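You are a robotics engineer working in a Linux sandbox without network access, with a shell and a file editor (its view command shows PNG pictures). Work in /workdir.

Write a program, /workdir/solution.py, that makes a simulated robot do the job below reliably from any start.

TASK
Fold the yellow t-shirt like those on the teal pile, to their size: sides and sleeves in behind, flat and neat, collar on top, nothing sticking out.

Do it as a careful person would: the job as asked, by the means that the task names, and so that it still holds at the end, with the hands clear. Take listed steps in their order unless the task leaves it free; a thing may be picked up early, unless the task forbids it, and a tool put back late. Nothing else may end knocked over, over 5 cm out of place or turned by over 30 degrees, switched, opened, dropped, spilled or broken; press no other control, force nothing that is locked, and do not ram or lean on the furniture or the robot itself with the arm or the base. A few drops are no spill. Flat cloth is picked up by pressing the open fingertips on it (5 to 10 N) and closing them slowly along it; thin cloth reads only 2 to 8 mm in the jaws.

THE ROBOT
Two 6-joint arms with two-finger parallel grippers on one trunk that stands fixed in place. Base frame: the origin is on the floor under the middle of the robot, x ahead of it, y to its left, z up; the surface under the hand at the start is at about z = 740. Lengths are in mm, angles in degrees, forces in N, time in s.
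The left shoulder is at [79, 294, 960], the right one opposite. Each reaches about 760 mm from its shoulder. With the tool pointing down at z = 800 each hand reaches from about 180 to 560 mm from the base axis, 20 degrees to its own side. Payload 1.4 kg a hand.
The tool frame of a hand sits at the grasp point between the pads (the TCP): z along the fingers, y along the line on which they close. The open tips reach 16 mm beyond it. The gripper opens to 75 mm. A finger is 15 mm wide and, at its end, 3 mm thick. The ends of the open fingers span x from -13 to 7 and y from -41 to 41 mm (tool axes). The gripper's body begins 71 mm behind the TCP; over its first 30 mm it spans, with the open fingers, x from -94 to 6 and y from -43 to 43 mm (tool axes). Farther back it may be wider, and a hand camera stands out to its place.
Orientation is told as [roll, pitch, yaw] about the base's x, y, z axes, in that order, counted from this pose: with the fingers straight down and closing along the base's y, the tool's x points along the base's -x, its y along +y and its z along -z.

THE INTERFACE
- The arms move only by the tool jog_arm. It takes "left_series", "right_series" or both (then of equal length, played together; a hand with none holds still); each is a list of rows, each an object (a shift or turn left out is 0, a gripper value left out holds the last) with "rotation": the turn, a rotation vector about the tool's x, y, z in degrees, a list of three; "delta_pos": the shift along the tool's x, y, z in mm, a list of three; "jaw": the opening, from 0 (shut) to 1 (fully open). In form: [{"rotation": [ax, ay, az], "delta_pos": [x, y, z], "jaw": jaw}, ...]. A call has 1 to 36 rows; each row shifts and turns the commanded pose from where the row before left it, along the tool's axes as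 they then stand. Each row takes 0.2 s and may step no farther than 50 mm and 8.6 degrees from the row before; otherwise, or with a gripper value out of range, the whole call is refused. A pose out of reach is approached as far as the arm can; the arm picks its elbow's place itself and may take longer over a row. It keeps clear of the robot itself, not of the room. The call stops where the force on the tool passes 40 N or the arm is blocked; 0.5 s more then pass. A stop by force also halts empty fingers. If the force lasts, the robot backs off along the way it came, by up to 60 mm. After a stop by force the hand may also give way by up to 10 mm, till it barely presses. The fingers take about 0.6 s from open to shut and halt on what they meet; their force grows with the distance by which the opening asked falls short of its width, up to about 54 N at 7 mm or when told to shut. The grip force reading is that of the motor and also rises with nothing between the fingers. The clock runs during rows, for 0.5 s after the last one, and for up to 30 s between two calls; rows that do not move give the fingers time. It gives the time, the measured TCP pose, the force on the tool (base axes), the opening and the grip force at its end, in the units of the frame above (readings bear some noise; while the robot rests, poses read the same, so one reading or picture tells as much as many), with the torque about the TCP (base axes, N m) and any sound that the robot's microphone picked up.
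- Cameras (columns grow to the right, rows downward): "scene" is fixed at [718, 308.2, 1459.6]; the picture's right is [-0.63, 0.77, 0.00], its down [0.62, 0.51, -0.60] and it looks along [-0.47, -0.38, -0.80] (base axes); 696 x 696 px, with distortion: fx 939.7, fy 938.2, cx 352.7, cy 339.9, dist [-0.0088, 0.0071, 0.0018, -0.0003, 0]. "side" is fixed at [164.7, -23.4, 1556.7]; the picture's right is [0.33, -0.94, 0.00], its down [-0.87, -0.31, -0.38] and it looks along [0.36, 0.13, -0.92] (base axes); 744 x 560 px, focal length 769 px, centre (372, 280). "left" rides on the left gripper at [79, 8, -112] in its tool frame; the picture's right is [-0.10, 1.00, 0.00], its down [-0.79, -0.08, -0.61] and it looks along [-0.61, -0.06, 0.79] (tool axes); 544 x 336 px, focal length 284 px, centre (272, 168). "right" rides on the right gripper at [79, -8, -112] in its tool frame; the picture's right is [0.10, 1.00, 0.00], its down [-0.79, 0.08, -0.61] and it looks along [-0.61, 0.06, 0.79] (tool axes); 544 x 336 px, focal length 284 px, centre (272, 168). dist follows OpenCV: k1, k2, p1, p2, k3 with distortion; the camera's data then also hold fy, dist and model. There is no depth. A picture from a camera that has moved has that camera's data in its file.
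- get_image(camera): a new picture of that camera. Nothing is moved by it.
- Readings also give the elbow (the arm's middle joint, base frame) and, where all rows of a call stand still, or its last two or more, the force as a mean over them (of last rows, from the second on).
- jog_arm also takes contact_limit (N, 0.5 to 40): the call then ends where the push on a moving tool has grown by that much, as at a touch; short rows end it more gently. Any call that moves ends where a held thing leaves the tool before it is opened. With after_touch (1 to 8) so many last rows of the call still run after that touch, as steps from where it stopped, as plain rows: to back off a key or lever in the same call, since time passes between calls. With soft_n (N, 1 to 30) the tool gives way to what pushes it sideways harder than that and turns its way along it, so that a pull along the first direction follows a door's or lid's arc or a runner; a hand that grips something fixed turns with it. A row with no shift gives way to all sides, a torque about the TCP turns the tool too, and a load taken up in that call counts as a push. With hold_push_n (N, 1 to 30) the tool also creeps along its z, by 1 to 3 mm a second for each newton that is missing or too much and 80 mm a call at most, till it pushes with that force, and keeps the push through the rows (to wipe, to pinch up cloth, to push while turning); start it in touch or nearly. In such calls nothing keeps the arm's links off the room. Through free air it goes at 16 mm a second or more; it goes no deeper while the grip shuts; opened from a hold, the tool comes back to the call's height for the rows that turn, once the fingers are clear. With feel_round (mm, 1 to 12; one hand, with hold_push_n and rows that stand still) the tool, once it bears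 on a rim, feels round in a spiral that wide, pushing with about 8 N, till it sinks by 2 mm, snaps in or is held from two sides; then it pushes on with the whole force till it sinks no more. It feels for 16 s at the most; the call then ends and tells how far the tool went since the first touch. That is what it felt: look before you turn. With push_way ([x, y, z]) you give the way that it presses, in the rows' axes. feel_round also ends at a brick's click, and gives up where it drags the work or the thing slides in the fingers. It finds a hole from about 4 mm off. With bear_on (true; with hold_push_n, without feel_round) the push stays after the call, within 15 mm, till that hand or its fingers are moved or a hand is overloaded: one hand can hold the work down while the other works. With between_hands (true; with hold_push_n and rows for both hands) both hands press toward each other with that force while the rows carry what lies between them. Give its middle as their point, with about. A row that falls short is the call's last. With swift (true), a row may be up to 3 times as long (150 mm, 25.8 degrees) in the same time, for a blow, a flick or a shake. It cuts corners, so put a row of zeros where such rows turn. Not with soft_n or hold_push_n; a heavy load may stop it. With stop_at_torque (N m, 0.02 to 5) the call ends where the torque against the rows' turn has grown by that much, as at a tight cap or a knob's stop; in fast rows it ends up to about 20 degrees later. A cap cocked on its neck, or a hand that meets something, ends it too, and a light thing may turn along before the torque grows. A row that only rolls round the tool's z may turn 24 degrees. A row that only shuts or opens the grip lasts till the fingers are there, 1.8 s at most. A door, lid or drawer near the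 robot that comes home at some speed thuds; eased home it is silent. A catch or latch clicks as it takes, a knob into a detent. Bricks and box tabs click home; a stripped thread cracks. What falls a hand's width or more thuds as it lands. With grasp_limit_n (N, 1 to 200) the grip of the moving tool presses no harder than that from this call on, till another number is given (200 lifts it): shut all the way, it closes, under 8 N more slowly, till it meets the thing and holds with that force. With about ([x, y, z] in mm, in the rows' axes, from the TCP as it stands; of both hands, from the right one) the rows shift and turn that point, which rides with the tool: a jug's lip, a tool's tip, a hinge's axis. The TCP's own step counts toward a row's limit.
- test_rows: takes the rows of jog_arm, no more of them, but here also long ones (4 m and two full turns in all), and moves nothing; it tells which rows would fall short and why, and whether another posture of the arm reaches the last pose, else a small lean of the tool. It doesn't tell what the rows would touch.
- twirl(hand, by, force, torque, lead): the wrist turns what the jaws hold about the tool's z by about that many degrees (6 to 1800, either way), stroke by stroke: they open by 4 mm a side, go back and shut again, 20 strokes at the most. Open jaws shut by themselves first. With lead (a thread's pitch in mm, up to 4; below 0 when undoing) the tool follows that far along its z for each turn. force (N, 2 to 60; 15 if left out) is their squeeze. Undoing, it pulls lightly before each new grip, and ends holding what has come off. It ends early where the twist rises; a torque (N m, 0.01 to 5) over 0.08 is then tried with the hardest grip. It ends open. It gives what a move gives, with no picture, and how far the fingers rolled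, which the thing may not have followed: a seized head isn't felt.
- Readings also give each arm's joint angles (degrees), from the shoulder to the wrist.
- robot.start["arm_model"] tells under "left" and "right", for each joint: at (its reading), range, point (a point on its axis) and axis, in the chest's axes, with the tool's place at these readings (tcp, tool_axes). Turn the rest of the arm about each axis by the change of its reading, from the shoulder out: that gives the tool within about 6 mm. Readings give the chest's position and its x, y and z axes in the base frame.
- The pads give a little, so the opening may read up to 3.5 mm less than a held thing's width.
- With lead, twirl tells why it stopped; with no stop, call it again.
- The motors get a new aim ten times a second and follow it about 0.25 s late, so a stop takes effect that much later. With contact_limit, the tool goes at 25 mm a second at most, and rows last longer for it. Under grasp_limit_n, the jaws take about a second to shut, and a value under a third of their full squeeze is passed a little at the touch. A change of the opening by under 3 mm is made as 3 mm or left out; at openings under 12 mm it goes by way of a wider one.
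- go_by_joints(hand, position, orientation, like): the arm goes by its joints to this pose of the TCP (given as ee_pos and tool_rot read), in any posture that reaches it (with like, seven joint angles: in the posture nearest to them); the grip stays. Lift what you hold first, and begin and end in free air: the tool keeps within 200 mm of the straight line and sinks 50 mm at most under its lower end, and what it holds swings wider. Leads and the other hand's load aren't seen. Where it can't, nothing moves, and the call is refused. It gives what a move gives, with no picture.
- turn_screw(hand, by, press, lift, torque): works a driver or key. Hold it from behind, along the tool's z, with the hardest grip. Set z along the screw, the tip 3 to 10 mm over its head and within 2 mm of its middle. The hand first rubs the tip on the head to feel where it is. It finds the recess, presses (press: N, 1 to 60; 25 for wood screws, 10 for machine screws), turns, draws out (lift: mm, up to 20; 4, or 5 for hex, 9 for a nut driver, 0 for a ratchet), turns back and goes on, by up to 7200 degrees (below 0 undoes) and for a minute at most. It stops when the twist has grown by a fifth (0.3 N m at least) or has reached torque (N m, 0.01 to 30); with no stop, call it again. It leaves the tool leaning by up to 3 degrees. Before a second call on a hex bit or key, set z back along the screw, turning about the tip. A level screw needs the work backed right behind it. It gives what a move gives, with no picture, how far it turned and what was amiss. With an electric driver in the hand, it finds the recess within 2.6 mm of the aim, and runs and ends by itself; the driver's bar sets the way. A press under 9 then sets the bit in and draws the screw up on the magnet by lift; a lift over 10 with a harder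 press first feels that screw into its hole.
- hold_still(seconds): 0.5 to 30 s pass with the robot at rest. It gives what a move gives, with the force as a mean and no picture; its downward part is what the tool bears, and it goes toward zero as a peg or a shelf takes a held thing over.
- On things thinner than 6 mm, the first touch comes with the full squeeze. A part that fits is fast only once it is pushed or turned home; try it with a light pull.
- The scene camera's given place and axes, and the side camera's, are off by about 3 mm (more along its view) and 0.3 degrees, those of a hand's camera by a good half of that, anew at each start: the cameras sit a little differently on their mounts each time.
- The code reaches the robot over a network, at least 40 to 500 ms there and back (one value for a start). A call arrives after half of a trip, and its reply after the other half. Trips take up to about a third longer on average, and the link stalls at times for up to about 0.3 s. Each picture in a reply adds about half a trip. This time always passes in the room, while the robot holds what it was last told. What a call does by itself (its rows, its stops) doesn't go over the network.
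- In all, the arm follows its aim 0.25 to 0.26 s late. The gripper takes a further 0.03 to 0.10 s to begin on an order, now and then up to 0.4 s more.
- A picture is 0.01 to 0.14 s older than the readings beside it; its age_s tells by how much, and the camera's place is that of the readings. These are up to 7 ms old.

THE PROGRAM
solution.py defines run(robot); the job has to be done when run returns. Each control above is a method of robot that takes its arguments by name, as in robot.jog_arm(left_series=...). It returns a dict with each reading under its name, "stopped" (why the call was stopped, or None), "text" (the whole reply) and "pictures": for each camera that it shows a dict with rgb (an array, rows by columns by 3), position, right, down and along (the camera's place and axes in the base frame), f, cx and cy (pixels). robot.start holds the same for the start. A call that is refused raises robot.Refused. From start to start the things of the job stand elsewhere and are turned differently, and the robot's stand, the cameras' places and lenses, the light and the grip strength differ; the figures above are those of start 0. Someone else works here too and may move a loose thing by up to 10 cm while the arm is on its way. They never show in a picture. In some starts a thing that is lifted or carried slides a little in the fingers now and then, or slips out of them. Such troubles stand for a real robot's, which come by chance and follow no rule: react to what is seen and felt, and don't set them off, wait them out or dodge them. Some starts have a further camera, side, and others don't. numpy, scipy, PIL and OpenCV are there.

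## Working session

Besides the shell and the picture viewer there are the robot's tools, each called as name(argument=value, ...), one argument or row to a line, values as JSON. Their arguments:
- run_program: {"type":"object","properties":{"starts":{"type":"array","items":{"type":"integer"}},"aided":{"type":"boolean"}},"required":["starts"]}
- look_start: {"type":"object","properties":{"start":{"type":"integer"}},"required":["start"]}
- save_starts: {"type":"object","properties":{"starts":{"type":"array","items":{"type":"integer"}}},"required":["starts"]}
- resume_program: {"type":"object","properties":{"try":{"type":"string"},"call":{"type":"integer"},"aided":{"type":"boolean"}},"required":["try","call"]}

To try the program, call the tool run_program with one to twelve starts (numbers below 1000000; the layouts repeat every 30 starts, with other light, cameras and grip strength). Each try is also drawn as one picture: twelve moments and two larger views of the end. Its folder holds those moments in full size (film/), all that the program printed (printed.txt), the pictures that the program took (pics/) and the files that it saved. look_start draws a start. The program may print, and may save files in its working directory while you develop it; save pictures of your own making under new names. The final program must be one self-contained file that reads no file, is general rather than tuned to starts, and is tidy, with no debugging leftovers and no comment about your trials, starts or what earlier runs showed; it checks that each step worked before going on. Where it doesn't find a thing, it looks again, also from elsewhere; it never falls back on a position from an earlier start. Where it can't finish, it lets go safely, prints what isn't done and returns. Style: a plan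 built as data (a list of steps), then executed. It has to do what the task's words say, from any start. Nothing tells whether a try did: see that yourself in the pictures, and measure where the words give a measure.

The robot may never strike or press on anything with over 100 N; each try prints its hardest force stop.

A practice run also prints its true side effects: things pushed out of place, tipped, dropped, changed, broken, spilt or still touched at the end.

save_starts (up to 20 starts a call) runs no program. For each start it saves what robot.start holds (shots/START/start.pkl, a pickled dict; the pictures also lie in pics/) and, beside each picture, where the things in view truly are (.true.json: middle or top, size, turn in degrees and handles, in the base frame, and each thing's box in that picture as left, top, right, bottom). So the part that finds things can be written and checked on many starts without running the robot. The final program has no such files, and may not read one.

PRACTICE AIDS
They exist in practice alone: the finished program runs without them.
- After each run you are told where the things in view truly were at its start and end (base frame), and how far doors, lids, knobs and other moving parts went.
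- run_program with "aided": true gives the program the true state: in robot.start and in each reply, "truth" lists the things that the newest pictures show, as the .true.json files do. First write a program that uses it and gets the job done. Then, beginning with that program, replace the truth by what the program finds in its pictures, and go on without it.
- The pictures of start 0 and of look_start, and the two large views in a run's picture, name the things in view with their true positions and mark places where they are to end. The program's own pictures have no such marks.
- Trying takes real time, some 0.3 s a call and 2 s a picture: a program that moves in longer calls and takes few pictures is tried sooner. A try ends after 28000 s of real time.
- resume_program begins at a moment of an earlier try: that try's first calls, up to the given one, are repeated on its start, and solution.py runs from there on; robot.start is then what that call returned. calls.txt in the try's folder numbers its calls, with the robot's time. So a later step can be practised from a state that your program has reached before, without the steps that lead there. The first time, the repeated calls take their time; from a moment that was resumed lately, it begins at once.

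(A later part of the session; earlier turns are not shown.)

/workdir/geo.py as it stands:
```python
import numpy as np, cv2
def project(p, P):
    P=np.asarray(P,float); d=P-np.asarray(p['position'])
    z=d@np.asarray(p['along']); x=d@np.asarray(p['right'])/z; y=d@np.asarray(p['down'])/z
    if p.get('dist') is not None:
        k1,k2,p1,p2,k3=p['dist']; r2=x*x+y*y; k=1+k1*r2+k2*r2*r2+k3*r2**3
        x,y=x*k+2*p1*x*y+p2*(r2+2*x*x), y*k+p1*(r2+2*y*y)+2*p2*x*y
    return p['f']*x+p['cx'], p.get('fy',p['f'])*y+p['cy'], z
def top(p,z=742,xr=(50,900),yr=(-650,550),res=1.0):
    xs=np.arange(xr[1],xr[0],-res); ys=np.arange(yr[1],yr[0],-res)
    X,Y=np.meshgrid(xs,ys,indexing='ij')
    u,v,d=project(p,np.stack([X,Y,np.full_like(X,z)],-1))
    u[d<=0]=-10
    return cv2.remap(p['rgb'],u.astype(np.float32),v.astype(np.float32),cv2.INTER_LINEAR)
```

```bash
cd /workdir && sed -n 286,312p main.py; ls runs | tail -20; python3 sm.py 017 2; cat vw.py; cat lay.py | head -40
```

```text
        k = 1 + r2 * (k1 + r2 * (k2 + r2 * k3))
        x, y = x * k + 2 * p1 * x * y + p2 * (r2 + 2 * x * x), y * k + p1 * (r2 + 2 * y * y) + 2 * p2 * x * y
        return np.stack([p["f"] * x + p["cx"], p.get("fy", p["f"]) * y + p["cy"]], -1).astype(np.float32), depth

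    def hide_links(self, links):
        for a, b, radius in links:
            pixels, depths = self.project(np.linspace(a, b, 12))
            for pixel, depth in zip(pixels, depths):
                if depth > radius:
                    cv2.circle(self.hidden, pixel.astype(int).tolist(), int(self.picture["f"] * radius / depth), 1, -1)
        self.hidden[self.maps["yellow"] > 0.9] = 0
        return self

    def hide_fingers(self, pose, opening):
        for sign in (1, -1):
            corners = [(x, sign * (opening / 2 + y), z) for x, y, z in (
                (9, -2, 2), (9, 5, 2), (-15, -2, 2), (-15, 5, 2), (9, -2, -75), (9, 34, -75), (-50, -2, -75), (-50, 34, -75))]
            pixels, _ = self.project(pose.tip + np.array(corners) @ pose.tool.T)
            cv2.fillConvexPoly(self.hidden, cv2.convexHull(pixels.astype(np.int32)), 1)
        return self

    def sample(self, colour, points):
        pixels, _ = self.project(points)
        hidden = cv2.remap(self.hidden, pixels, None, cv2.INTER_NEAREST, borderValue=1)
        return cv2.remap(self.maps[colour], pixels, None, cv2.INTER_LINEAR, borderMode=cv2.BORDER_REPLICATE) * (1 - hidden)


016_start222
016_start252
016_start282
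016_start312
016_start342
016_start42
016_start72
017_start10
017_start102
017_start12
017_start162
017_start192
017_start222
017_start252
017_start282
017_start312
017_start342
017_start42
017_start72
018_start12
10 {over=10, offa=110, zs=14} :[297,-51]0.3 slid :[258,5]0.0 P3.4/3.1 r:[255,-3]0.7 P2.1/2.3 
    lr:[249,6]1.0 k0.958 L[92,94,90,91,90] R[90,93,91,89,88] [187,390] top773 P3.1/3.4 
    lrc:[433,4]178.7 k0.890 L[96,97,99,93] R[99,100,97,95] [194,198] top783
12 {pics=1} :[253,42]0.3 slid :[260,6]-0.3 P3.0/2.3 r:[257,-2]0.0 P2.8/3.0 
    lr:[251,1]1.0 k0.960 L[88,88,86,86,85] R[87,90,88,85,83] [180,392] top764 P3.0/3.0 
    lrc:[424,-1]179.7 k0.935 L[91,94,96,85] R[89,92,93,90] [190,203] top784
42 {pics=1, ins2=44} :[255,43]0.3 slid :[260,6]0.3 P3.2/2.5 r:[257,-3]0.7 P2.9/2.7 
    lr:[252,-3]2.0 k0.962 L[90,88,87,87,86] R[88,89,87,85,84] [179,391] top764 P4.0/3.4 
    lrc:[427,-2]180.0 k0.903 L[96,98,95,93] R[96,96,96,88] [199,205] top788
72 {pics=1, ins2=30, over=16} :[254,47]0.3 slid :[259,5]0.0 P3.2/2.8 r:[256,-2]0.0 P2.8/2.3 
    lr:[251,4]0.7 k0.953 L[94,90,88,87,86] R[90,91,88,84,81] [186,392] top764 P2.5/3.2 
    lrc:[426,9]181.7 k0.903 L[95,94,98,89] R[91,93,96,96] [194,213] top785
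102 {pw2=1.1, top2=0.7, A=0.55} :[258,41]0.3 slid :[261,6]-0.3 P3.3/3.0 r:[258,-2]0.0 P3.3/3.6 
    lr:[252,1]0.7 k0.961 L[87,87,85,86,85] R[87,89,87,85,84] [177,394] top770 P3.0/3.9 
    lrc:[420,-9]175.7 k0.925 L[88,89,98,87] R[87,91,93,93] [192,197] top781
162 {r2=25, A=0.55, top=0.5} :[257,41]0.3 slid :[261,5]0.0 P3.6/2.3 r:[259,-1]0.0 P3.4/2.1 
    lr:[252,2]0.7 k0.944 L[90,88,84,84,83] R[93,87,85,86,85] [183,390] top779 P3.6/3.4 
    lrc:[428,3]180.3 k0.934 L[90,93,92,94] R[88,93,94,92] [198,188] top783
192 {y2=135, r2=25, offa=150, top=0.5} :[253,42]0.3 slid :[260,7]-0.3 P3.2/2.5 r:[257,-1]0.0 P3.0/3.0 
    lr:[250,6]0.3 k0.952 L[90,90,86,86,86] R[88,89,88,83,80] [390,181] top765 P3.0/3.2 
    lrc:[421,5]180.0 k0.905 L[94,100,99,86] R[95,90,94,94] [198,207] top781
222 {y1=25, y2=140, t1=34, A=0.85} :[258,43]0.3 slid :[259,5]0.0 <!! left hand out of reach, approached as far as the arm can: row 1 (row 1: the arm would m> <!! left hand out of reach, approached as far as the arm can: row 1 (row 1: the arm would m> <!! left hand out of reach, approached as far as the arm can: row 1 (row 1: the arm would m> <!! left hand out of reach, approached as far as the arm can: row 1 (row 1: the arm would m> <!! left hand out of reach, approached as far as the arm can: row 1 (row 1: the arm would m> <!! stopped in row 2 (right hand): the arm was blocked> <!! left hand out of reach, approached as far as the arm can: row 1 (row 1: the arm would m> <fold the right side in: a hand could not reach its place> :[255,10]-2.3 <!! left hand out of reach, approached as far as the arm can: row 1 (row 1: the arm would m> <!! left hand out of reach, approached as far as the arm can: row 1 (row 1: the arm would m> <!! left hand out of reach, approached as far as the arm can: row 1 (row 1: the arm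 would m> <!! left hand out of reach, approached as far as the arm can: row 1 (row 1: the arm would m> <!! left hand out of reach, approached as far as the arm can: row 1 (row 1: the arm would m> <!! left hand out of reach, approached as far as the arm can: row 1 (row 1: the arm would m> <!! stopped in row 2 (right hand): the arm was blocked> <fold the right side in: a hand could not reach its place> :[254,11]-2.7 <!! left hand out of reach, approached as far as the arm can: row 1 (row 1: the arm would m> <!! left hand out of reach, approached as far as the arm can: row 1 (row 1: the arm would m> <!! left hand out of reach, approached as far as the arm can: row 1 (row 1: the arm would m> <!! left hand out of reach, approached as far as the arm can: row 1 (row 1: the arm would m> <!! stopped in row 2 (right hand): the arm was blocked> <!! left hand out of reach, approached as far as the arm can: row 1 (row 1: the arm would m> <!! left hand out of reach, approached as far as the arm can: row 1 (row 1: the arm would m> <fold the right side in: a hand could not reach its place> :[248,15]-6.0 <Not done: fold the right side in; lay the shirt ready for its left side; fold the left sid>
252 {y1=65, y2=115, r1=0, A=0.85} :[253,39]0.3 slid :[261,11]-1.0 P5.0/2.3 r:[259,1]-1.0 P2.0/2.8 
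    lr:[255,8]-1.3 k0.973 L[89,87,86,87,87] R[87,91,88,85,84] [181,397] top765 <!! left hand out of reach, approached as far as the arm can: row 13 (row 13: the arm can't> P3.3/3.1 
    lrc:[422,4]178.7 k0.933 L[90,93,90,93] R[89,93,95,83] [205,189] top780
282 {z2=40, spread=14, offn=12} :[255,43]0.3 slid :[261,6]-0.3 P3.1/2.3 r:[257,-2]0.0 P2.7/2.0 
    lr:[251,2]0.7 k0.933 L[87,84,83,84,82] R[87,86,85,84,82] [175,391] top777 P3.1/3.5 
    lrc:[419,-0]179.7 k0.892 L[93,99,100,92] R[89,97,103,95] [195,205] top796
312 {z2=20, spread=14, offn=35} :[254,40]0.0 slid :[262,5]0.3 P4.6/2.6 r:[258,-7]1.0 P2.9/4.3 
    lr:[252,-7]2.0 k0.956 L[88,87,86,86,86] R[84,90,88,86,87] [179,392] top764 P3.2/3.2 
    lrc:[427,-12]180.3 k0.891 L[95,102,109,97] R[91,94,96,98] [206,208] top785
342 {over=36, offn2=32, zs=32} :[255,42]0.0 slid :[262,6]0.0 P2.9/2.2 r:[258,-2]0.3 P3.2/2.9 
    lr:[252,-0]1.0 k0.945 L[87,86,85,84,83] R[85,87,85,83,81] [176,392] top763 P3.5/3.5 
    lrc:[410,-2]181.0 k0.894 L[90,95,96,90] R[92,93,92,91] [216,190] top778
import sys,json,glob,numpy as np,cv2,os
from geo import *
def load(f):
    p=json.load(open(f[:-4]+'.json')); p['rgb']=cv2.imread(f)[:,:,::-1].copy(); return p
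def sheet(run,sel=None,out='view/sheet.png',cols=4,w=450,box=(120,780,-330,400),raw=('left','right')):
    ims=[]
    for f in sorted(glob.glob(run+'/pics/*.png')):
        n=os.path.basename(f)[:-4]
        if n.startswith('000') and not (sel and n in sel): continue
        if sel and not any(s in n for s in sel): continue
        p=load(f)
        if any(r in n for r in raw): im=p['rgb']
        else: im=top(p,745,box[:2],box[2:],max(box[3]-box[2],box[1]-box[0])/w)
        sc=w/max(im.shape[:2]); im=cv2.resize(im,None,fx=sc,fy=sc,interpolation=cv2.INTER_AREA)
        h=int(w*0.92); c=np.zeros((h,w,3),np.uint8); im=im[:h,:w]; c[:im.shape[0],:im.shape[1]]=im
        cv2.putText(c,n,(5,20),0,0.6,(255,0,255),2); ims.append(c)
    while len(ims)%cols: ims.append(np.zeros_like(ims[0]))
    cv2.imwrite(out,np.vstack([np.hstack(ims[i:i+cols]) for i in range(0,len(ims),cols)])[:,:,::-1])
if __name__=='__main__':
    import argparse
    a=argparse.ArgumentParser(); a.add_argument('run'); a.add_argument('-s',nargs='*'); a.add_argument('-c',type=int,default=4); a.add_argument('-w',type=int,default=450); a.add_argument('-b',nargs=4,type=int,default=(120,780,-330,400)); a.add_argument('-r',nargs='*',default=('left','right')); a.add_argument('-o',default='view/sheet.png')
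    a=a.parse_args(); sheet(a.run,a.s,a.o,a.c,a.w,a.b,a.r)
import json,glob,pickle,numpy as np,cv2
from tmpl import *
HALF=[(0,150),(229,151),(215,186),(295,237),(352,142),(383,70),(397,50),(386,28)]
OUT=np.array(HALF+[(s,-t) for s,t in HALF[::-1]],float)
def things(i):
    d={}
    for f in glob.glob(f'shots/{i}/pics/*.true.json'):
        for t in json.load(open(f))['things']: d[t['name']+str(t['centre'])]=t
    return list(d.values())
def teal(i):
    P=[]
    for t in things(i):
        if 'teal' in t['name']:
            a=np.radians([v for k,v in t.items() if 'turn' in k or 'yaw' in k][0]); u=np.array([np.cos(a),np.sin(a)]); v=np.array([-u[1],u[0]]); sz=t['size']
            P+=[np.array(t['centre'][:2])+u*sz[0]/2*p+v*sz[1]/2*q for p in(-1,1) for q in(-1,1)]
    return cv2.convexHull(np.array(P,np.float32)) if P else None
def gap(hull,pts):
    D=np.vstack([np.linspace(pts[i],pts[(i+1)%len(pts)],12) for i in range(len(pts))])
    return min(-cv2.pointPolygonTest(hull,(float(x),float(y)),True) for x,y in D)
if __name__=='__main__':
    print([t for t in things(0) if 'teal' in t['name']][0])
    ims=[]
    for i in range(30):
        o,u,v=frame(truth(i)); H=teal(i); P=o+OUT[:,:1]*u+OUT[:,1:]*v
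        if H is None: print(i,'no teal',np.round(o)); continue
        y0=next(y for y in range(-200,300,5) if all(gap(H,OUT+[255,yy])>25 for yy in (y,y+20,y+50,y+100,y+200)))
        print(i,'hem',np.round(o),'ang %.0f'%np.degrees(np.arctan2(u[1],u[0])),'teal x',np.round([H[:,0,0].min(),H[:,0,0].max()]),'ymax %.0f'%H[:,0,1].max(),'gap %.0f'%gap(H,P),'y0min',y0)
```

```bash
cd /workdir && cat runs/017_start12*/log.txt | cut -c1-210; cat shots/12/pics/*side*.true.json 2>/dev/null | head -80; ls shots/12 shots/12/pics
```

```text
VAR {'pics': 1}
[1 2s t=2.7] park:233 l cmd=[270.0, 480.0, 930.0] tip=[268.8, 477.1, 931.6] rot=[0.0, 0.0, 30.0] F=[-3.0, -3.0, -2.0] w=75.0 g=0.1
[1 2s t=2.7] park:233 r cmd=[270.0, -480.0, 930.0] tip=[269.7, -478.2, 930.6] rot=[-0.0, -0.0, -30.0] F=[-4.0, 4.0, -2.0] w=75.0 g=0.1
[2] TRUTH top 748.0 c [458.0, 43.0, 742.0] [[253.0, -108.0, 742.0], [252.0, 193.0, 742.0], [558.0, 274.0, 743.0], [560.0, -187.0, 743.0]] [638.0, 44.0, 742.0]
[3] LOOK () [253.0, 42.0] 0.3 seen 1.00 like 0.986 L [149, 149, 189, 232, 146] R [149, 150, 190, 232, 146] s -1 394 rect [471.0, 396.0]
[4 7s t=7.3] slide:562 l cmd=[476.0, 148.0, 785.0] tip=[477.1, 149.2, 787.6] rot=[0.0, -29.0, -45.0] F=[2.0, -1.0, 0.0] w=36.1 g=0.0
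[4 7s t=7.3] slide:562 r cmd=[474.0, -62.0, 785.0] tip=[472.9, -63.1, 786.8] rot=[0.0, -28.0, 45.0] F=[-4.0, -2.0, 2.0] w=36.1 g=0.0
[5 10s t=8.8] touch:244 l cmd=[476.0, 148.0, 745.0] tip=[477.7, 147.8, 748.5] rot=[0.0, -28.0, -45.0] F=[-0.0, 1.0, 1.0] w=36.1 g=0.0
[5 10s t=8.8] touch:244 r cmd=[474.0, -62.0, 745.0] tip=[476.0, -59.3, 750.0] rot=[0.0, -28.0, 45.0] F=[3.0, 1.0, 1.0] w=36.1 g=0.1
[6 25s t=11.2] slide:566 l cmd=[469.0, 106.0, 729.0] tip=[484.2, 104.6, 746.6] rot=[1.0, -27.0, -45.0] F=[-3.0, 3.0, 4.0] w=35.9 g=0.1
[6 25s t=11.2] slide:566 r cmd=[466.0, -120.0, 731.0] tip=[482.5, -102.1, 748.5] rot=[1.0, -29.0, 45.0] F=[4.0, 4.0, 4.0] w=35.9 g=0.0
[7 32s t=12.9] slide:567 l cmd=[484.0, 105.0, 777.0] tip=[482.1, 106.4, 772.4] rot=[0.0, -27.0, -45.0] F=[1.0, -2.0, -3.0] w=36.1 g=0.1
[7 32s t=12.9] slide:567 r cmd=[482.0, -102.0, 779.0] tip=[480.0, -102.4, 774.9] rot=[0.0, -28.0, 45.0] F=[0.0, -1.0, -3.0] w=36.1 g=0.1
SLID to [260.0, 3.0] 0.0
[8 35s t=16.0] park:233 l cmd=[270.0, 480.0, 930.0] tip=[271.0, 478.8, 928.8] rot=[-0.0, -0.0, 30.0] F=[-2.0, -2.0, -1.0] w=36.1 g=0.1
[8 35s t=16.0] park:233 r cmd=[270.0, -480.0, 930.0] tip=[269.9, -477.7, 930.9] rot=[0.0, -0.0, -30.0] F=[-1.0, 2.0, -1.0] w=36.1 g=0.1
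[9] TRUTH top 748.0 c [465.0, 5.0, 742.0] [[260.0, -142.0, 742.0], [267.0, 159.0, 742.0], [562.0, 233.0, 741.0], [564.0, -225.0, 742.0]] [645.0, 5.0, 742.0]
[10] LOOK () [260.0, 6.0] -0.3 seen 1.00 like 0.974 L [151, 148, 187, 224, 140] R [147, 148, 188, 230, 144] s 1 394 rect [467.0, 394.0]
[11 40s t=20.4] pinch:463 l cmd=[279.0, -41.0, 865.0] tip=[281.4, -38.3, 867.1] rot=[-0.0, -0.0, -0.0] F=[-5.0, 6.0, -2.0] w=40.0 g=0.1
[11 40s t=20.4] pinch:463 r cmd=[536.0, -297.0, 865.0] tip=[536.9, -295.9, 865.7] rot=[0.0, -10.0, -33.0] F=[-10.0, 0.0, -1.0] w=39.1 g=0.0
[12 41s t=21.9] set_down:443 l cmd=[279.0, -131.0, 757.0] tip=[282.3, -129.5, 760.7] rot=[0.0, 0.0, -0.0] F=[-2.0, 3.0, -0.0] w=40.0 g=0.0
[12 41s t=21.9] set_down:443 r cmd=[536.0, -207.0, 761.0] tip=[538.3, -206.9, 763.1] rot=[0.0, -10.0, -33.0] F=[-2.0, -0.0, 2.0] w=39.1 g=0.0
[13] OFFSET right 17 [1.0, -2.0] tip [538.0, -207.0, 763.0]
[14] OFFSET left 17 [4.0, 9.0] tip [282.0, -130.0, 761.0]
[15 43s t=23.7] set_down:448 l cmd=[272.0, -141.0, 757.0] tip=[275.6, -141.5, 760.2] rot=[-0.0, 0.0, -0.0] F=[-5.0, 9.0, 1.0] w=40.0 g=0.2
[15 43s t=23.7] set_down:448 r cmd=[534.0, -204.0, 761.0] tip=[532.0, -205.4, 757.4] rot=[-0.0, -9.0, -33.0] F=[6.0, 0.0, -1.0] w=39.1 g=0.1
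[16 46s t=24.8] touch:244 l cmd=[272.0, -141.0, 738.0] tip=[275.6, -142.9, 746.5] rot=[-0.0, -0.0, -0.0] F=[-1.0, 3.0, 3.0] w=40.0 g=0.4
[16 46s t=24.8] touch:244 r cmd=[534.0, -204.0, 740.0] tip=[534.9, -203.2, 743.9] rot=[0.0, -10.0, -33.0] F=[2.0, -0.0, 1.0] w=39.1 g=0.1
[17] OFFSET right 2 [-1.0, -1.0] tip [535.0, -203.0, 744.0]
[18] OFFSET left 1 [5.0, 8.0] tip [276.0, -143.0, 747.0]
[19 72s t=28.8] pinch:474 l cmd=[272.0, -110.0, 717.0] tip=[277.1, -129.7, 745.0] rot=[-0.0, -1.0, -0.0] F=[1.0, -4.0, 10.0] w=2.3 g=39.5
[19 72s t=28.8] pinch:474 r cmd=[524.0, -194.0, 712.0] tip=[540.1, -193.3, 741.4] rot=[-0.0, -10.0, -33.0] F=[-3.0, -2.0, 9.0] w=3.0 g=52.5
[20 80s t=29.9] pinch:475 l cmd=[277.0, -130.0, 744.0] tip=[277.1, -131.1, 747.8] rot=[-0.0, 0.0, -0.0] F=[-1.0, 2.0, 1.0] w=2.3 g=39.9
[20 80s t=29.9] pinch:475 r cmd=[540.0, -193.0, 740.0] tip=[540.7, -193.5, 743.6] rot=[0.0, -10.0, -33.0] F=[4.0, 0.0, 1.0] w=3.0 g=52.6
PINCHED [('right', 3.0, 52.6), ('left', 2.3, 39.9)]
[23 111s t=34.0] fold_side:516 l cmd=[280.0, -61.0, 764.0] tip=[279.7, -59.2, 760.7] rot=[-34.0, 0.0, -0.0] F=[2.0, -3.0, -1.0] w=2.3 g=40.0
[23 111s t=34.0] fold_side:516 r cmd=[541.0, 8.0, 766.0] tip=[538.5, 5.9, 766.6] rot=[0.0, -26.0, 32.0] F=[1.0, 1.0, 1.0] w=3.0 g=52.3
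[24 122s t=35.1] lay_down:492 l cmd=[280.0, -61.0, 764.0] tip=[279.3, -58.9, 760.4] rot=[-35.0, 0.0, -0.0] F=[0.0, 0.0, -1.0] w=22.3 g=0.1
[24 122s t=35.1] lay_down:492 r cmd=[541.0, 8.0, 766.0] tip=[539.5, 6.2, 766.4] rot=[0.0, -26.0, 32.0] F=[-4.0, -1.0, 1.0] w=22.1 g=0.1
[25 129s t=36.6] lay_down:493 l cmd=[280.0, -36.0, 809.0] tip=[280.3, -35.0, 806.1] rot=[-34.0, 0.0, -0.0] F=[-1.0, 0.0, -2.0] w=22.3 g=0.1
[25 129s t=36.6] lay_down:493 r cmd=[528.0, 29.0, 811.0] tip=[525.5, 28.6, 803.2] rot=[0.0, -25.0, 32.0] F=[-7.0, -6.0, 1.0] w=22.1 g=0.0
[26 133s t=40.3] park:233 l cmd=[270.0, 480.0, 930.0] tip=[270.2, 476.4, 931.4] rot=[-0.0, -0.0, 30.0] F=[-2.0, -4.0, -2.0] w=22.3 g=0.1
[26 133s t=40.3] park:233 r cmd=[270.0, -480.0, 930.0] tip=[272.1, -478.3, 929.8] rot=[0.0, 0.0, -30.0] F=[-4.0, 3.0, -2.0] w=22.1 g=0.0
[27] TRUTH top 760.0 c [461.0, 23.0, 744.0] [[264.0, -52.0, 750.0], [258.0, 149.0, 742.0], [566.0, 228.0, 742.0], [544.0, 39.0, 752.0]] [641.0, -4.0, 742.0]
[28] LOOK ('right',) [257.0, -2.0] 0.0 seen 1.00 like 0.973 L [149, 149, 188, 233, 145] R [87, 91, 88, 85, 84] s 1 393 rect [396.0, 320.0]
[29 139s t=45.0] pinch:463 l cmd=[535.0, 299.0, 865.0] tip=[536.1, 302.6, 867.7] rot=[-0.0, -10.0, 33.0] F=[6.0, -0.0, 2.0] w=39.3 g=0.1
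[29 139s t=45.0] pinch:463 r cmd=[277.0, 45.0, 865.0] tip=[276.0, 43.0, 867.1] rot=[1.0, -0.0, 0.0] F=[-2.0, -4.0, 0.0] w=40.0 g=0.1
[30 140s t=46.6] set_down:443 l cmd=[535.0, 209.0, 761.0] tip=[536.5, 207.8, 766.5] rot=[-0.0, -10.0, 32.0] F=[-6.0, 2.0, 1.0] w=39.3 g=0.0
[30 140s t=46.6] set_down:443 r cmd=[277.0, 135.0, 757.0] tip=[276.6, 135.8, 760.6] rot=[1.0, 0.0, 0.0] F=[2.0, 2.0, 1.0] w=40.0 g=0.0
[31] OFFSET left 21 [0.0, 4.0] tip [537.0, 208.0, 767.0]
[32] OFFSET right 17 [2.0, -14.0] tip [277.0, 136.0, 761.0]
[33 142s t=48.3] set_down:448 l cmd=[533.0, 207.0, 761.0] tip=[535.1, 206.7, 764.6] rot=[-0.0, -10.0, 33.0] F=[4.0, 0.0, 1.0] w=39.3 g=0.0
[33 142s t=48.3] set_down:448 r cmd=[275.0, 148.0, 757.0] tip=[274.2, 148.4, 758.8] rot=[0.0, 0.0, 0.0] F=[-5.0, -9.0, 1.0] w=40.0 g=0.0
[34 145s t=49.4] touch:244 l cmd=[533.0, 207.0, 740.0] tip=[535.1, 206.4, 745.3] rot=[-1.0, -10.0, 33.0] F=[1.0, 0.0, 1.0] w=39.3 g=0.0
[34 145s t=49.4] touch:244 r cmd=[275.0, 148.0, 738.0] tip=[274.7, 150.2, 748.9] rot=[0.0, 0.0, 0.0] F=[-1.0, -1.0, 3.0] w=40.0 g=0.3
[35] OFFSET left 2 [-1.0, 3.0] tip [535.0, 206.0, 745.0]
[36] OFFSET right 1 [3.0, -15.0] tip [275.0, 150.0, 749.0]
[37 174s t=53.4] pinch:474 l cmd=[524.0, 197.0, 714.0] tip=[539.2, 197.9, 741.5] rot=[1.0, -9.0, 32.0] F=[-3.0, 1.0, 8.0] w=2.8 g=53.1
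[37 174s t=53.4] pinch:474 r cmd=[271.0, 117.0, 718.0] tip=[274.1, 137.2, 747.5] rot=[1.0, -0.0, 0.0] F=[1.0, 2.0, 10.0] w=3.0 g=58.6
[38 190s t=54.5] pinch:475 l cmd=[539.0, 198.0, 741.0] tip=[540.0, 199.3, 743.5] rot=[0.0, -10.0, 32.0] F=[1.0, -1.0, 3.0] w=2.8 g=53.2
[38 190s t=54.5] pinch:475 r cmd=[274.0, 137.0, 747.0] tip=[272.9, 138.1, 750.1] rot=[0.0, 0.0, 0.0] F=[-2.0, -3.0, 1.0] w=3.0 g=58.5
PINCHED [('left', 2.8, 53.2), ('right', 3.0, 58.5)]
[41 247s t=58.7] fold_side:516 l cmd=[539.0, -12.0, 766.0] tip=[539.2, -6.8, 766.4] rot=[0.0, -26.0, -32.0] F=[-6.0, 4.0, 1.0] w=2.5 g=52.0
[41 247s t=58.7] fold_side:516 r cmd=[274.0, 72.0, 766.0] tip=[274.5, 72.8, 763.6] rot=[34.0, 0.0, -0.0] F=[1.0, 2.0, -0.0] w=2.8 g=59.3
[42 258s t=59.8] lay_down:492 l cmd=[539.0, -12.0, 766.0] tip=[539.5, -7.8, 766.8] rot=[0.0, -26.0, -32.0] F=[-3.0, 3.0, -0.0] w=21.6 g=0.2
[42 258s t=59.8] lay_down:492 r cmd=[274.0, 72.0, 766.0] tip=[274.8, 72.8, 764.2] rot=[34.0, 0.0, -0.0] F=[0.0, 1.0, -0.0] w=21.9 g=0.1
[43 265s t=61.4] lay_down:493 l cmd=[526.0, -33.0, 811.0] tip=[526.1, -30.4, 802.5] rot=[-0.0, -25.0, -33.0] F=[-6.0, 4.0, -0.0] w=21.6 g=0.1
[43 265s t=61.4] lay_down:493 r cmd=[274.0, 47.0, 811.0] tip=[272.6, 46.5, 806.7] rot=[34.0, 0.0, -0.0] F=[-1.0, 1.0, 1.0] w=21.9 g=0.1
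[44 267s t=65.1] park:233 l cmd=[270.0, 480.0, 930.0] tip=[270.7, 477.1, 930.8] rot=[-0.0, -0.0, 30.0] F=[-4.0, -4.0, -1.0] w=21.6 g=0.0
[44 267s t=65.1] park:233 r cmd=[270.0, -480.0, 930.0] tip=[272.4, -479.1, 928.2] rot=[0.0, 0.0, -30.0] F=[-3.0, 2.0, -1.0] w=21.9 g=0.1
[45] TRUTH top 764.0 c [456.0, 5.0, 747.0] [[259.0, -47.0, 751.0], [255.0, 41.0, 758.0], [556.0, -36.0, 759.0], [539.0, 47.0, 752.0]] [636.0, 8.0, 742.0]
[46] LOOK ('left', 'right') [251.0, 1.0] 1.0 seen 1.00 like 0.960 L [88, 88, 86, 86, 85] R [87, 90, 88, 85, 83] s 2 393 rect [180.0, 392.0]
[47 273s t=69.4] pinch:463 l cmd=[614.0, 169.0, 865.0] tip=[612.9, 170.5, 869.2] rot=[0.0, -32.0, -44.0] F=[-4.0, 1.0, -0.0] w=42.6 g=0.0
[47 273s t=69.4] pinch:463 r cmd=[615.0, -152.0, 865.0] tip=[615.1, -152.1, 867.5] rot=[-0.0, -32.0, 46.0] F=[-7.0, -2.0, -1.0] w=42.8 g=0.0
[48 274s t=70.9] set_down:443 l cmd=[614.0, 79.0, 770.0] tip=[615.4, 79.2, 775.9] rot=[0.0, -33.0, -44.0] F=[4.0, -0.0, 0.0] w=42.6 g=0.0
[48 274s t=70.9] set_down:443 r cmd=[615.0, -62.0, 770.0] tip=[615.3, -60.3, 777.6] rot=[0.0, -33.0, 46.0] F=[4.0, 0.0, 2.0] w=42.8 g=0.0
[49] OFFSET left 27 [1.0, 2.0] tip [615.0, 79.0, 776.0]
[50] OFFSET right 28 [-3.0, -3.0] tip [615.0, -60.0, 778.0]
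[51 277s t=72.7] set_down:448 l cmd=[611.0, 77.0, 770.0] tip=[611.8, 78.5, 770.3] rot=[0.0, -32.0, -44.0] F=[2.0, 0.0, -0.0] w=42.6 g=0.1
[51 277s t=72.7] set_down:448 r cmd=[618.0, -60.0, 770.0] tip=[616.2, -59.5, 772.4] rot=[0.0, -32.0, 46.0] F=[-7.0, -3.0, 0.0] w=42.8 g=0.1
[52 280s t=73.8] touch:244 l cmd=[611.0, 77.0, 746.0] tip=[614.2, 76.9, 752.0] rot=[0.0, -33.0, -44.0] F=[-1.0, 0.0, 1.0] w=42.6 g=0.1
[52 280s t=73.8] touch:244 r cmd=[618.0, -60.0, 746.0] tip=[618.0, -59.3, 752.6] rot=[0.0, -32.0, 46.0] F=[-8.0, -3.0, 1.0] w=42.8 g=0.1
[53] OFFSET left 5 [2.0, 2.0] tip [614.0, 77.0, 752.0]
[54] OFFSET right 5 [-2.0, -5.0] tip [618.0, -59.0, 753.0]
[55 306s t=78.4] pinch:474 l cmd=[568.0, 79.0, 702.0] tip=[606.4, 66.0, 747.4] rot=[1.0, -32.0, -44.0] F=[2.0, 2.0, 8.0] w=3.0 g=59.1
[55 306s t=78.4] pinch:474 r cmd=[572.0, -63.0, 701.0] tip=[607.5, -46.1, 748.6] rot=[1.0, -33.0, 46.0] F=[-0.0, -1.0, 8.0] w=3.2 g=59.2
[56 316s t=79.7] pinch:475 l cmd=[606.0, 66.0, 746.0] tip=[608.1, 63.8, 753.4] rot=[0.0, -33.0, -44.0] F=[-1.0, 0.0, 1.0] w=3.0 g=59.3
[56 316s t=79.7] pinch:475 r cmd=[608.0, -46.0, 748.0] tip=[609.4, -43.7, 752.1] rot=[0.0, -33.0, 46.0] F=[-4.0, -2.0, 1.0] w=3.0 g=58.3
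PINCHED [('left', 3.0, 59.3), ('right', 3.0, 58.3)]
[59 364s t=86.5] fold_collar:539 l cmd=[258.0, 67.0, 783.0] tip=[261.6, 64.0, 786.1] rot=[12.0, -30.0, -124.0] F=[0.0, -1.0, 1.0] w=3.0 g=58.9
[59 364s t=86.5] fold_collar:539 r cmd=[267.0, -60.0, 782.0] tip=[268.4, -55.2, 786.5] rot=[-12.0, -30.0, 126.0] F=[1.0, -1.0, 2.0] w=3.0 g=58.2
[62 375s t=88.2] lay_down:492 l cmd=[258.0, 67.0, 783.0] tip=[261.7, 64.2, 785.9] rot=[12.0, -30.0, -124.0] F=[-0.0, 1.0, 1.0] w=26.0 g=0.1
[62 375s t=88.2] lay_down:492 r cmd=[267.0, -60.0, 782.0] tip=[266.5, -56.5, 784.4] rot=[-12.0, -30.0, 127.0] F=[1.0, 1.0, -0.0] w=26.0 g=0.0
[63 380s t=89.7] lay_down:493 l cmd=[242.0, 82.0, 828.0] tip=[241.5, 82.0, 825.4] rot=[11.0, -30.0, -124.0] F=[-0.0, 1.0, -2.0] w=26.0 g=0.1
[63 380s t=89.7] lay_down:493 r cmd=[251.0, -76.0, 827.0] tip=[248.5, -74.9, 824.6] rot=[-11.0, -30.0, 126.0] F=[-1.0, 1.0, -2.0] w=26.0 g=0.1
[64 383s t=94.4] park:233 l cmd=[270.0, 480.0, 930.0] tip=[270.5, 478.4, 930.5] rot=[-0.0, -1.0, 29.0] F=[-2.0, -1.0, -3.0] w=26.0 g=0.0
[64 383s t=94.4] park:233 r cmd=[270.0, -480.0, 930.0] tip=[270.8, -480.0, 928.8] rot=[0.0, -0.0, -29.0] F=[2.0, -2.0, 0.0] w=26.0 g=0.1
[65] TRUTH top 784.0 c [333.0, -2.0, 756.0] [[264.0, -45.0, 753.0], [266.0, 36.0, 748.0], [274.0, 76.0, 756.0], [319.0, -36.0, 755.0]] [236.0, -3.0, 742.0]
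[66] LOOK ('left', 'right', 'collar') [424.0, -1.0] 179.7 seen 1.00 like 0.935 L [91, 94, 96, 85] R [89, 92, 93, 90] s -4 198 rect [190.0, 203.0]
{"time_s": 0.0, "things": [{"name": "yellow t-shirt", "centre": [458.0, 43.0, 742.0], "corners": [[252.0, 193.0, 742.0], [253.0, -108.0, 742.0], [560.0, -187.0, 743.0], [558.0, 274.0, 743.0]], "top_z": 748.0, "own_corners": [[253.0, -108.0, 742.0], [252.0, 193.0, 742.0], [558.0, 274.0, 743.0], [560.0, -187.0, 743.0]], "lies_open": 1.0, "neck": [638.0, 44.0, 742.0], "box": [207, 97, 491, 362]}, {"name": "folded teal t-shirt", "centre": [454.0, -393.0, 770.0], "size": [180.0, 199.0, 20.0], "yaw": -81.0, "tilt": 0, "foot_top_z": [760.0, 781.0], "box": [579, 204, 677, 328]}, {"name": "folded teal t-shirt", "centre": [459.0, -384.0, 750.0], "size": [180.0, 199.0, 20.0], "yaw": -83.0, "tilt": 0, "foot_top_z": [737.0, 762.0], "box": [577, 202, 643, 212]}]}shots/12:
pics
start.pkl

shots/12/pics:
000_left.json
000_left.png
000_left.true.json
000_right.json
000_right.png
000_right.true.json
000_scene.json
000_scene.png
000_scene.true.json
000_side.json
000_side.png
000_side.true.json
```

```bash
cd /workdir && sed -n 312,345p main.py; ls runs/018_start12 runs/018_start12/pics runs/017_start12/film; python3 ms.py 017 -s side -i -2 -1 -w 300 -c 6 -b 200 660 -230 230
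```

```text
def evidence(views, colour, points):
    """What the first of the views that sees each point tells about it."""
    told = np.zeros(points.shape[:-1], np.float32)
    for view in views:
        told = np.where(told == 0, view.sample(colour, points), told)
    return told


def best_match(views, points, template, blur):
    """Score and shift (rows, columns) at which a mask best explains the yellow at these points."""
    soft = cv2.GaussianBlur(template.astype(np.float32), (0, 0), blur)
    scores = cv2.matchTemplate(evidence(views, "yellow", points), soft, cv2.TM_CCORR)
    place = np.unravel_index(scores.argmax(), scores.shape)
    return scores.max(), np.array(place) - (np.array(scores.shape) - 1) / 2


def fit_outline(views, folded, guess, cell, reach, turns):
    """The frame near the guess in which the outline with these folds fits best, and its score."""
    inner = Grid(-24, 420, 264, cell)
    outer = Grid(-24 - reach, 420 + reach, 264 + reach, cell)
    template, fits = inner.fill(outline(folded)), []
    for turn in turns:
        frame = Frame(guess.at(200, 0) - 200 * heading(guess.angle + turn), guess.angle + turn)
        score, shift = best_match(views, frame.at(outer.s, outer.t, thickness(folded)), template, 4 / cell)
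        fits.append((score, Frame(frame.at(*shift * cell), frame.angle)))
    return max(fits, key=lambda fit: fit[0])


def thickness(folded):
    return 15.0 if "collar" in folded else 3.0 + 2.0 * len(folded)


class Shirt:
runs/017_start12/film:
00_0s.png
01_9s.png
02_16s.png
03_22s.png
04_34s.png
05_41s.png
06_53s.png
07_65s.png
08_71s.png
09_78s.png
10_94s.png
11_95s.png

runs/018_start12:
calls.txt
film
film.png
log.txt
pics
printed.txt
rec.pkl
solution.py

runs/018_start12/pics:
081_scene.json
081_scene.png
083_side.json
083_side.png
086_left.json
086_left.png
088_side.json
088_side.png
098_side.json
098_side.png
108_side.json
108_side.png
111_left.json
111_left.png
113_side.json
113_side.png
```

View /workdir/view/z.png

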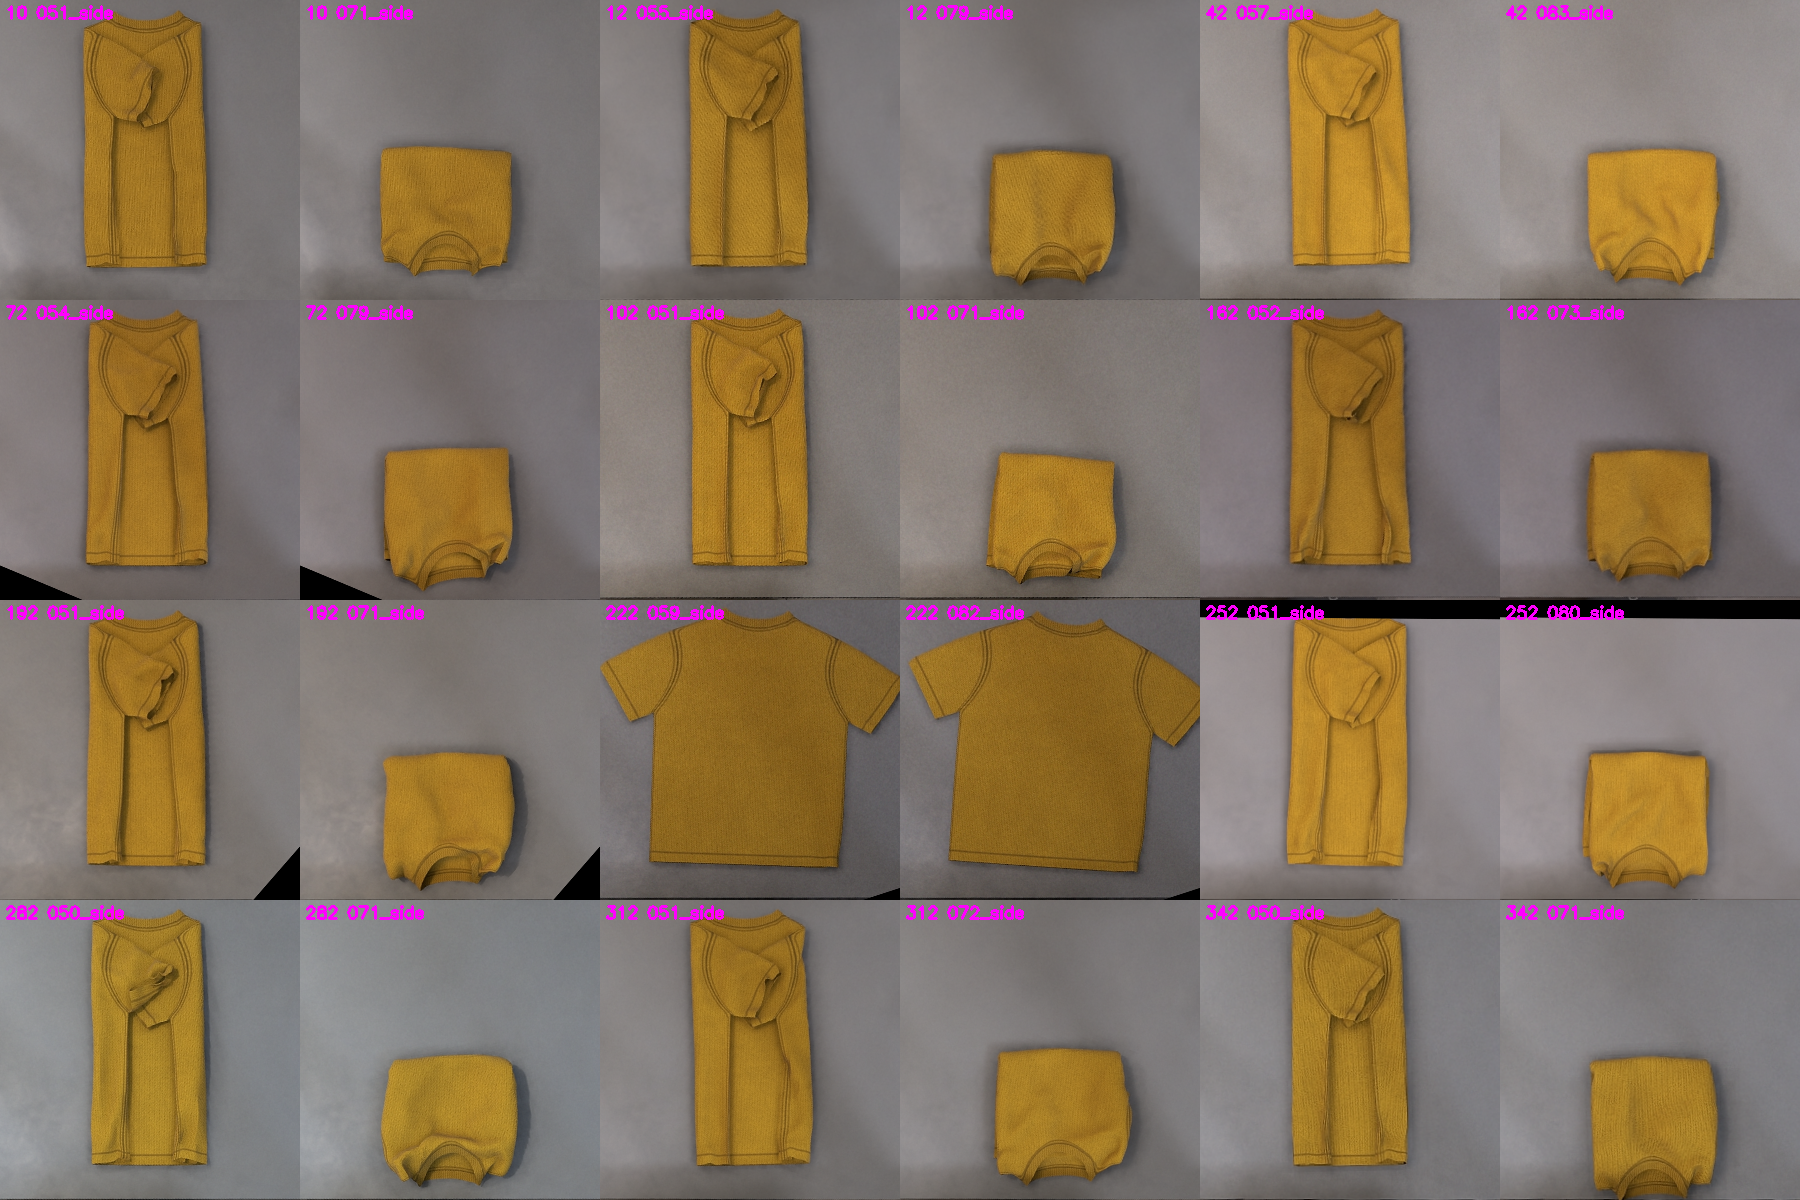

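```bash
cd /workdir && grep -E "TRUTH|LOOK" runs/018_start12/log.txt | cut -c1-220; for d in shots/*; do [ -f $d/pics/000_side.png ] || echo "no side $d"; done; ls shots | wc -l; python3 lay.py | tail -30; python3 - <<'E'
import cv2,numpy as np
a=[cv2.imread(f'/workdir/runs/018_start12/pics/{n}_left.png') for n in('086','111')]
cv2.imwrite('/workdir/view/z.png',cv2.resize(np.hstack(a),None,fx=1.5,fy=1.5))
E
```

```text
[2] TRUTH top 784.0 c [333.0, -2.0, 756.0] [[264.0, -45.0, 753.0], [266.0, 36.0, 748.0], [274.0, 76.0, 756.0], [319.0, -36.0, 755.0]] [236.0, -3.0, 742.0]
[2] LOOK ('left', 'right', 'collar') [424.0, -1.0] 179.7 seen 1.00 like 0.935 L [91, 94, 96, 85] R [89, 92, 93, 90] s -4 198 rect [190.0, 203.0]
[6] TRUTH top 784.0 c [333.0, -2.0, 756.0] [[264.0, -45.0, 753.0], [266.0, 36.0, 748.0], [274.0, 76.0, 756.0], [319.0, -36.0, 755.0]] [236.0, -3.0, 742.0]
[6] LOOK ('left', 'right', 'collar') [424.0, -1.0] 179.7 seen 1.00 like 0.934 L [91, 94, 96, 85] R [89, 92, 93, 90] s -4 198 rect [190.0, 203.0]
[14] TRUTH top 780.0 c [335.0, -3.0, 754.0] [[264.0, -49.0, 750.0], [268.0, 35.0, 747.0], [277.0, 74.0, 755.0], [320.0, -36.0, 756.0]] [237.0, -5.0, 742.0]
[14] LOOK ('left', 'right', 'collar') [425.0, -4.0] 179.3 seen 1.00 like 0.934 L [86, 93, 97, 85] R [88, 91, 93, 91] s -2 199 rect [202.0, 191.0]
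[22] TRUTH top 772.0 c [334.0, -4.0, 752.0] [[265.0, -46.0, 750.0], [267.0, 33.0, 749.0], [276.0, 73.0, 751.0], [317.0, -36.0, 749.0]] [229.0, -5.0, 742.0]
[22] LOOK ('left', 'right', 'collar') [422.0, -5.0] 180.3 seen 1.00 like 0.922 L [86, 94, 100, 90] R [90, 91, 92, 95] s -5 202 rect [195.0, 208.0]
[26] TRUTH top 772.0 c [334.0, -4.0, 752.0] [[265.0, -46.0, 750.0], [267.0, 33.0, 749.0], [276.0, 73.0, 751.0], [317.0, -36.0, 749.0]] [229.0, -5.0, 742.0]
[26] LOOK ('left', 'right', 'collar') [422.0, -5.0] 180.3 seen 1.00 like 0.922 L [86, 94, 100, 90] R [90, 91, 92, 95] s -5 202 rect [195.0, 208.0]
61
0 hem [353.  58.] ang 3 teal x [434. 658.] ymax -212 gap 75 y0min 40
1 hem [300.  12.] ang -6 teal x [279. 502.] ymax -335 gap 121 y0min -120
2 hem [ 266. -126.] ang 21 teal x [204. 442.] ymax -346 gap 96 y0min -170
3 hem [281.  84.] ang -10 teal x [328. 581.] ymax -248 gap 97 y0min -45
4 hem [262.  80.] ang -9 teal x [333. 560.] ymax -280 gap 102 y0min -45
5 hem [248. -54.] ang 3 teal x [286. 542.] ymax -355 gap 107 y0min -135
6 hem [289. 124.] ang 2 teal x [305. 522.] ymax -198 gap 131 y0min 35
7 hem [221. 104.] ang 0 teal x [261. 496.] ymax -180 gap 95 y0min 10
8 hem [234.  98.] ang -11 teal x [188. 446.] ymax -217 gap 112 y0min -40
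9 hem [190. 124.] ang -1 teal x [204. 422.] ymax -187 gap 95 y0min -10
10 hem [299. -49.] ang 0 teal x [349. 559.] ymax -364 gap 91 y0min -105
11 hem [254. -63.] ang 14 teal x [258. 471.] ymax -350 gap 145 y0min -135
12 hem [252.  42.] ang 0 teal x [342. 569.] ymax -283 gap 89 y0min -20
13 hem [289.  44.] ang 3 teal x [256. 472.] ymax -314 gap 193 y0min -110
14 hem [226.  72.] ang -6 teal x [207. 447.] ymax -264 gap 133 y0min -85
15 hem [254. 156.] ang -9 teal x [307. 529.] ymax -238 gap 133 y0min -5
16 hem [320.  98.] ang 3 teal x [433. 649.] ymax -160 gap 54 y0min 95
17 hem [304. -40.] ang 12 teal x [292. 508.] ymax -295 gap 109 y0min -70
18 hem [262. -80.] ang 7 teal x [327. 537.] ymax -418 gap 152 y0min -165
19 hem [218.  80.] ang 15 teal x [206. 431.] ymax -136 gap 74 y0min 40
20 hem [217.  -8.] ang -10 teal x [206. 417.] ymax -335 gap 75 y0min -160
21 hem [262. -56.] ang 13 teal x [317. 556.] ymax -327 gap 137 y0min -110
22 hem [308.  58.] ang 9 teal x [304. 522.] ymax -180 gap 96 y0min 65
23 hem [249. -42.] ang -0 teal x [247. 489.] ymax -356 gap 141 y0min -180
24 hem [221.  78.] ang -13 teal x [274. 529.] ymax -248 gap 68 y0min -70
25 hem [208.  32.] ang -10 teal x [243. 487.] ymax -305 gap 55 y0min -125
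26 hem [178.  69.] ang 4 teal x [215. 449.] ymax -205 gap 110 y0min -30
27 hem [246. 103.] ang -5 teal x [358. 568.] ymax -269 gap 114 y0min -10
28 hem [267.  66.] ang 8 teal x [312. 546.] ymax -232 gap 129 y0min 15
29 hem [262. 107.] ang 11 teal x [271. 487.] ymax -145 gap 111 y0min 80
```

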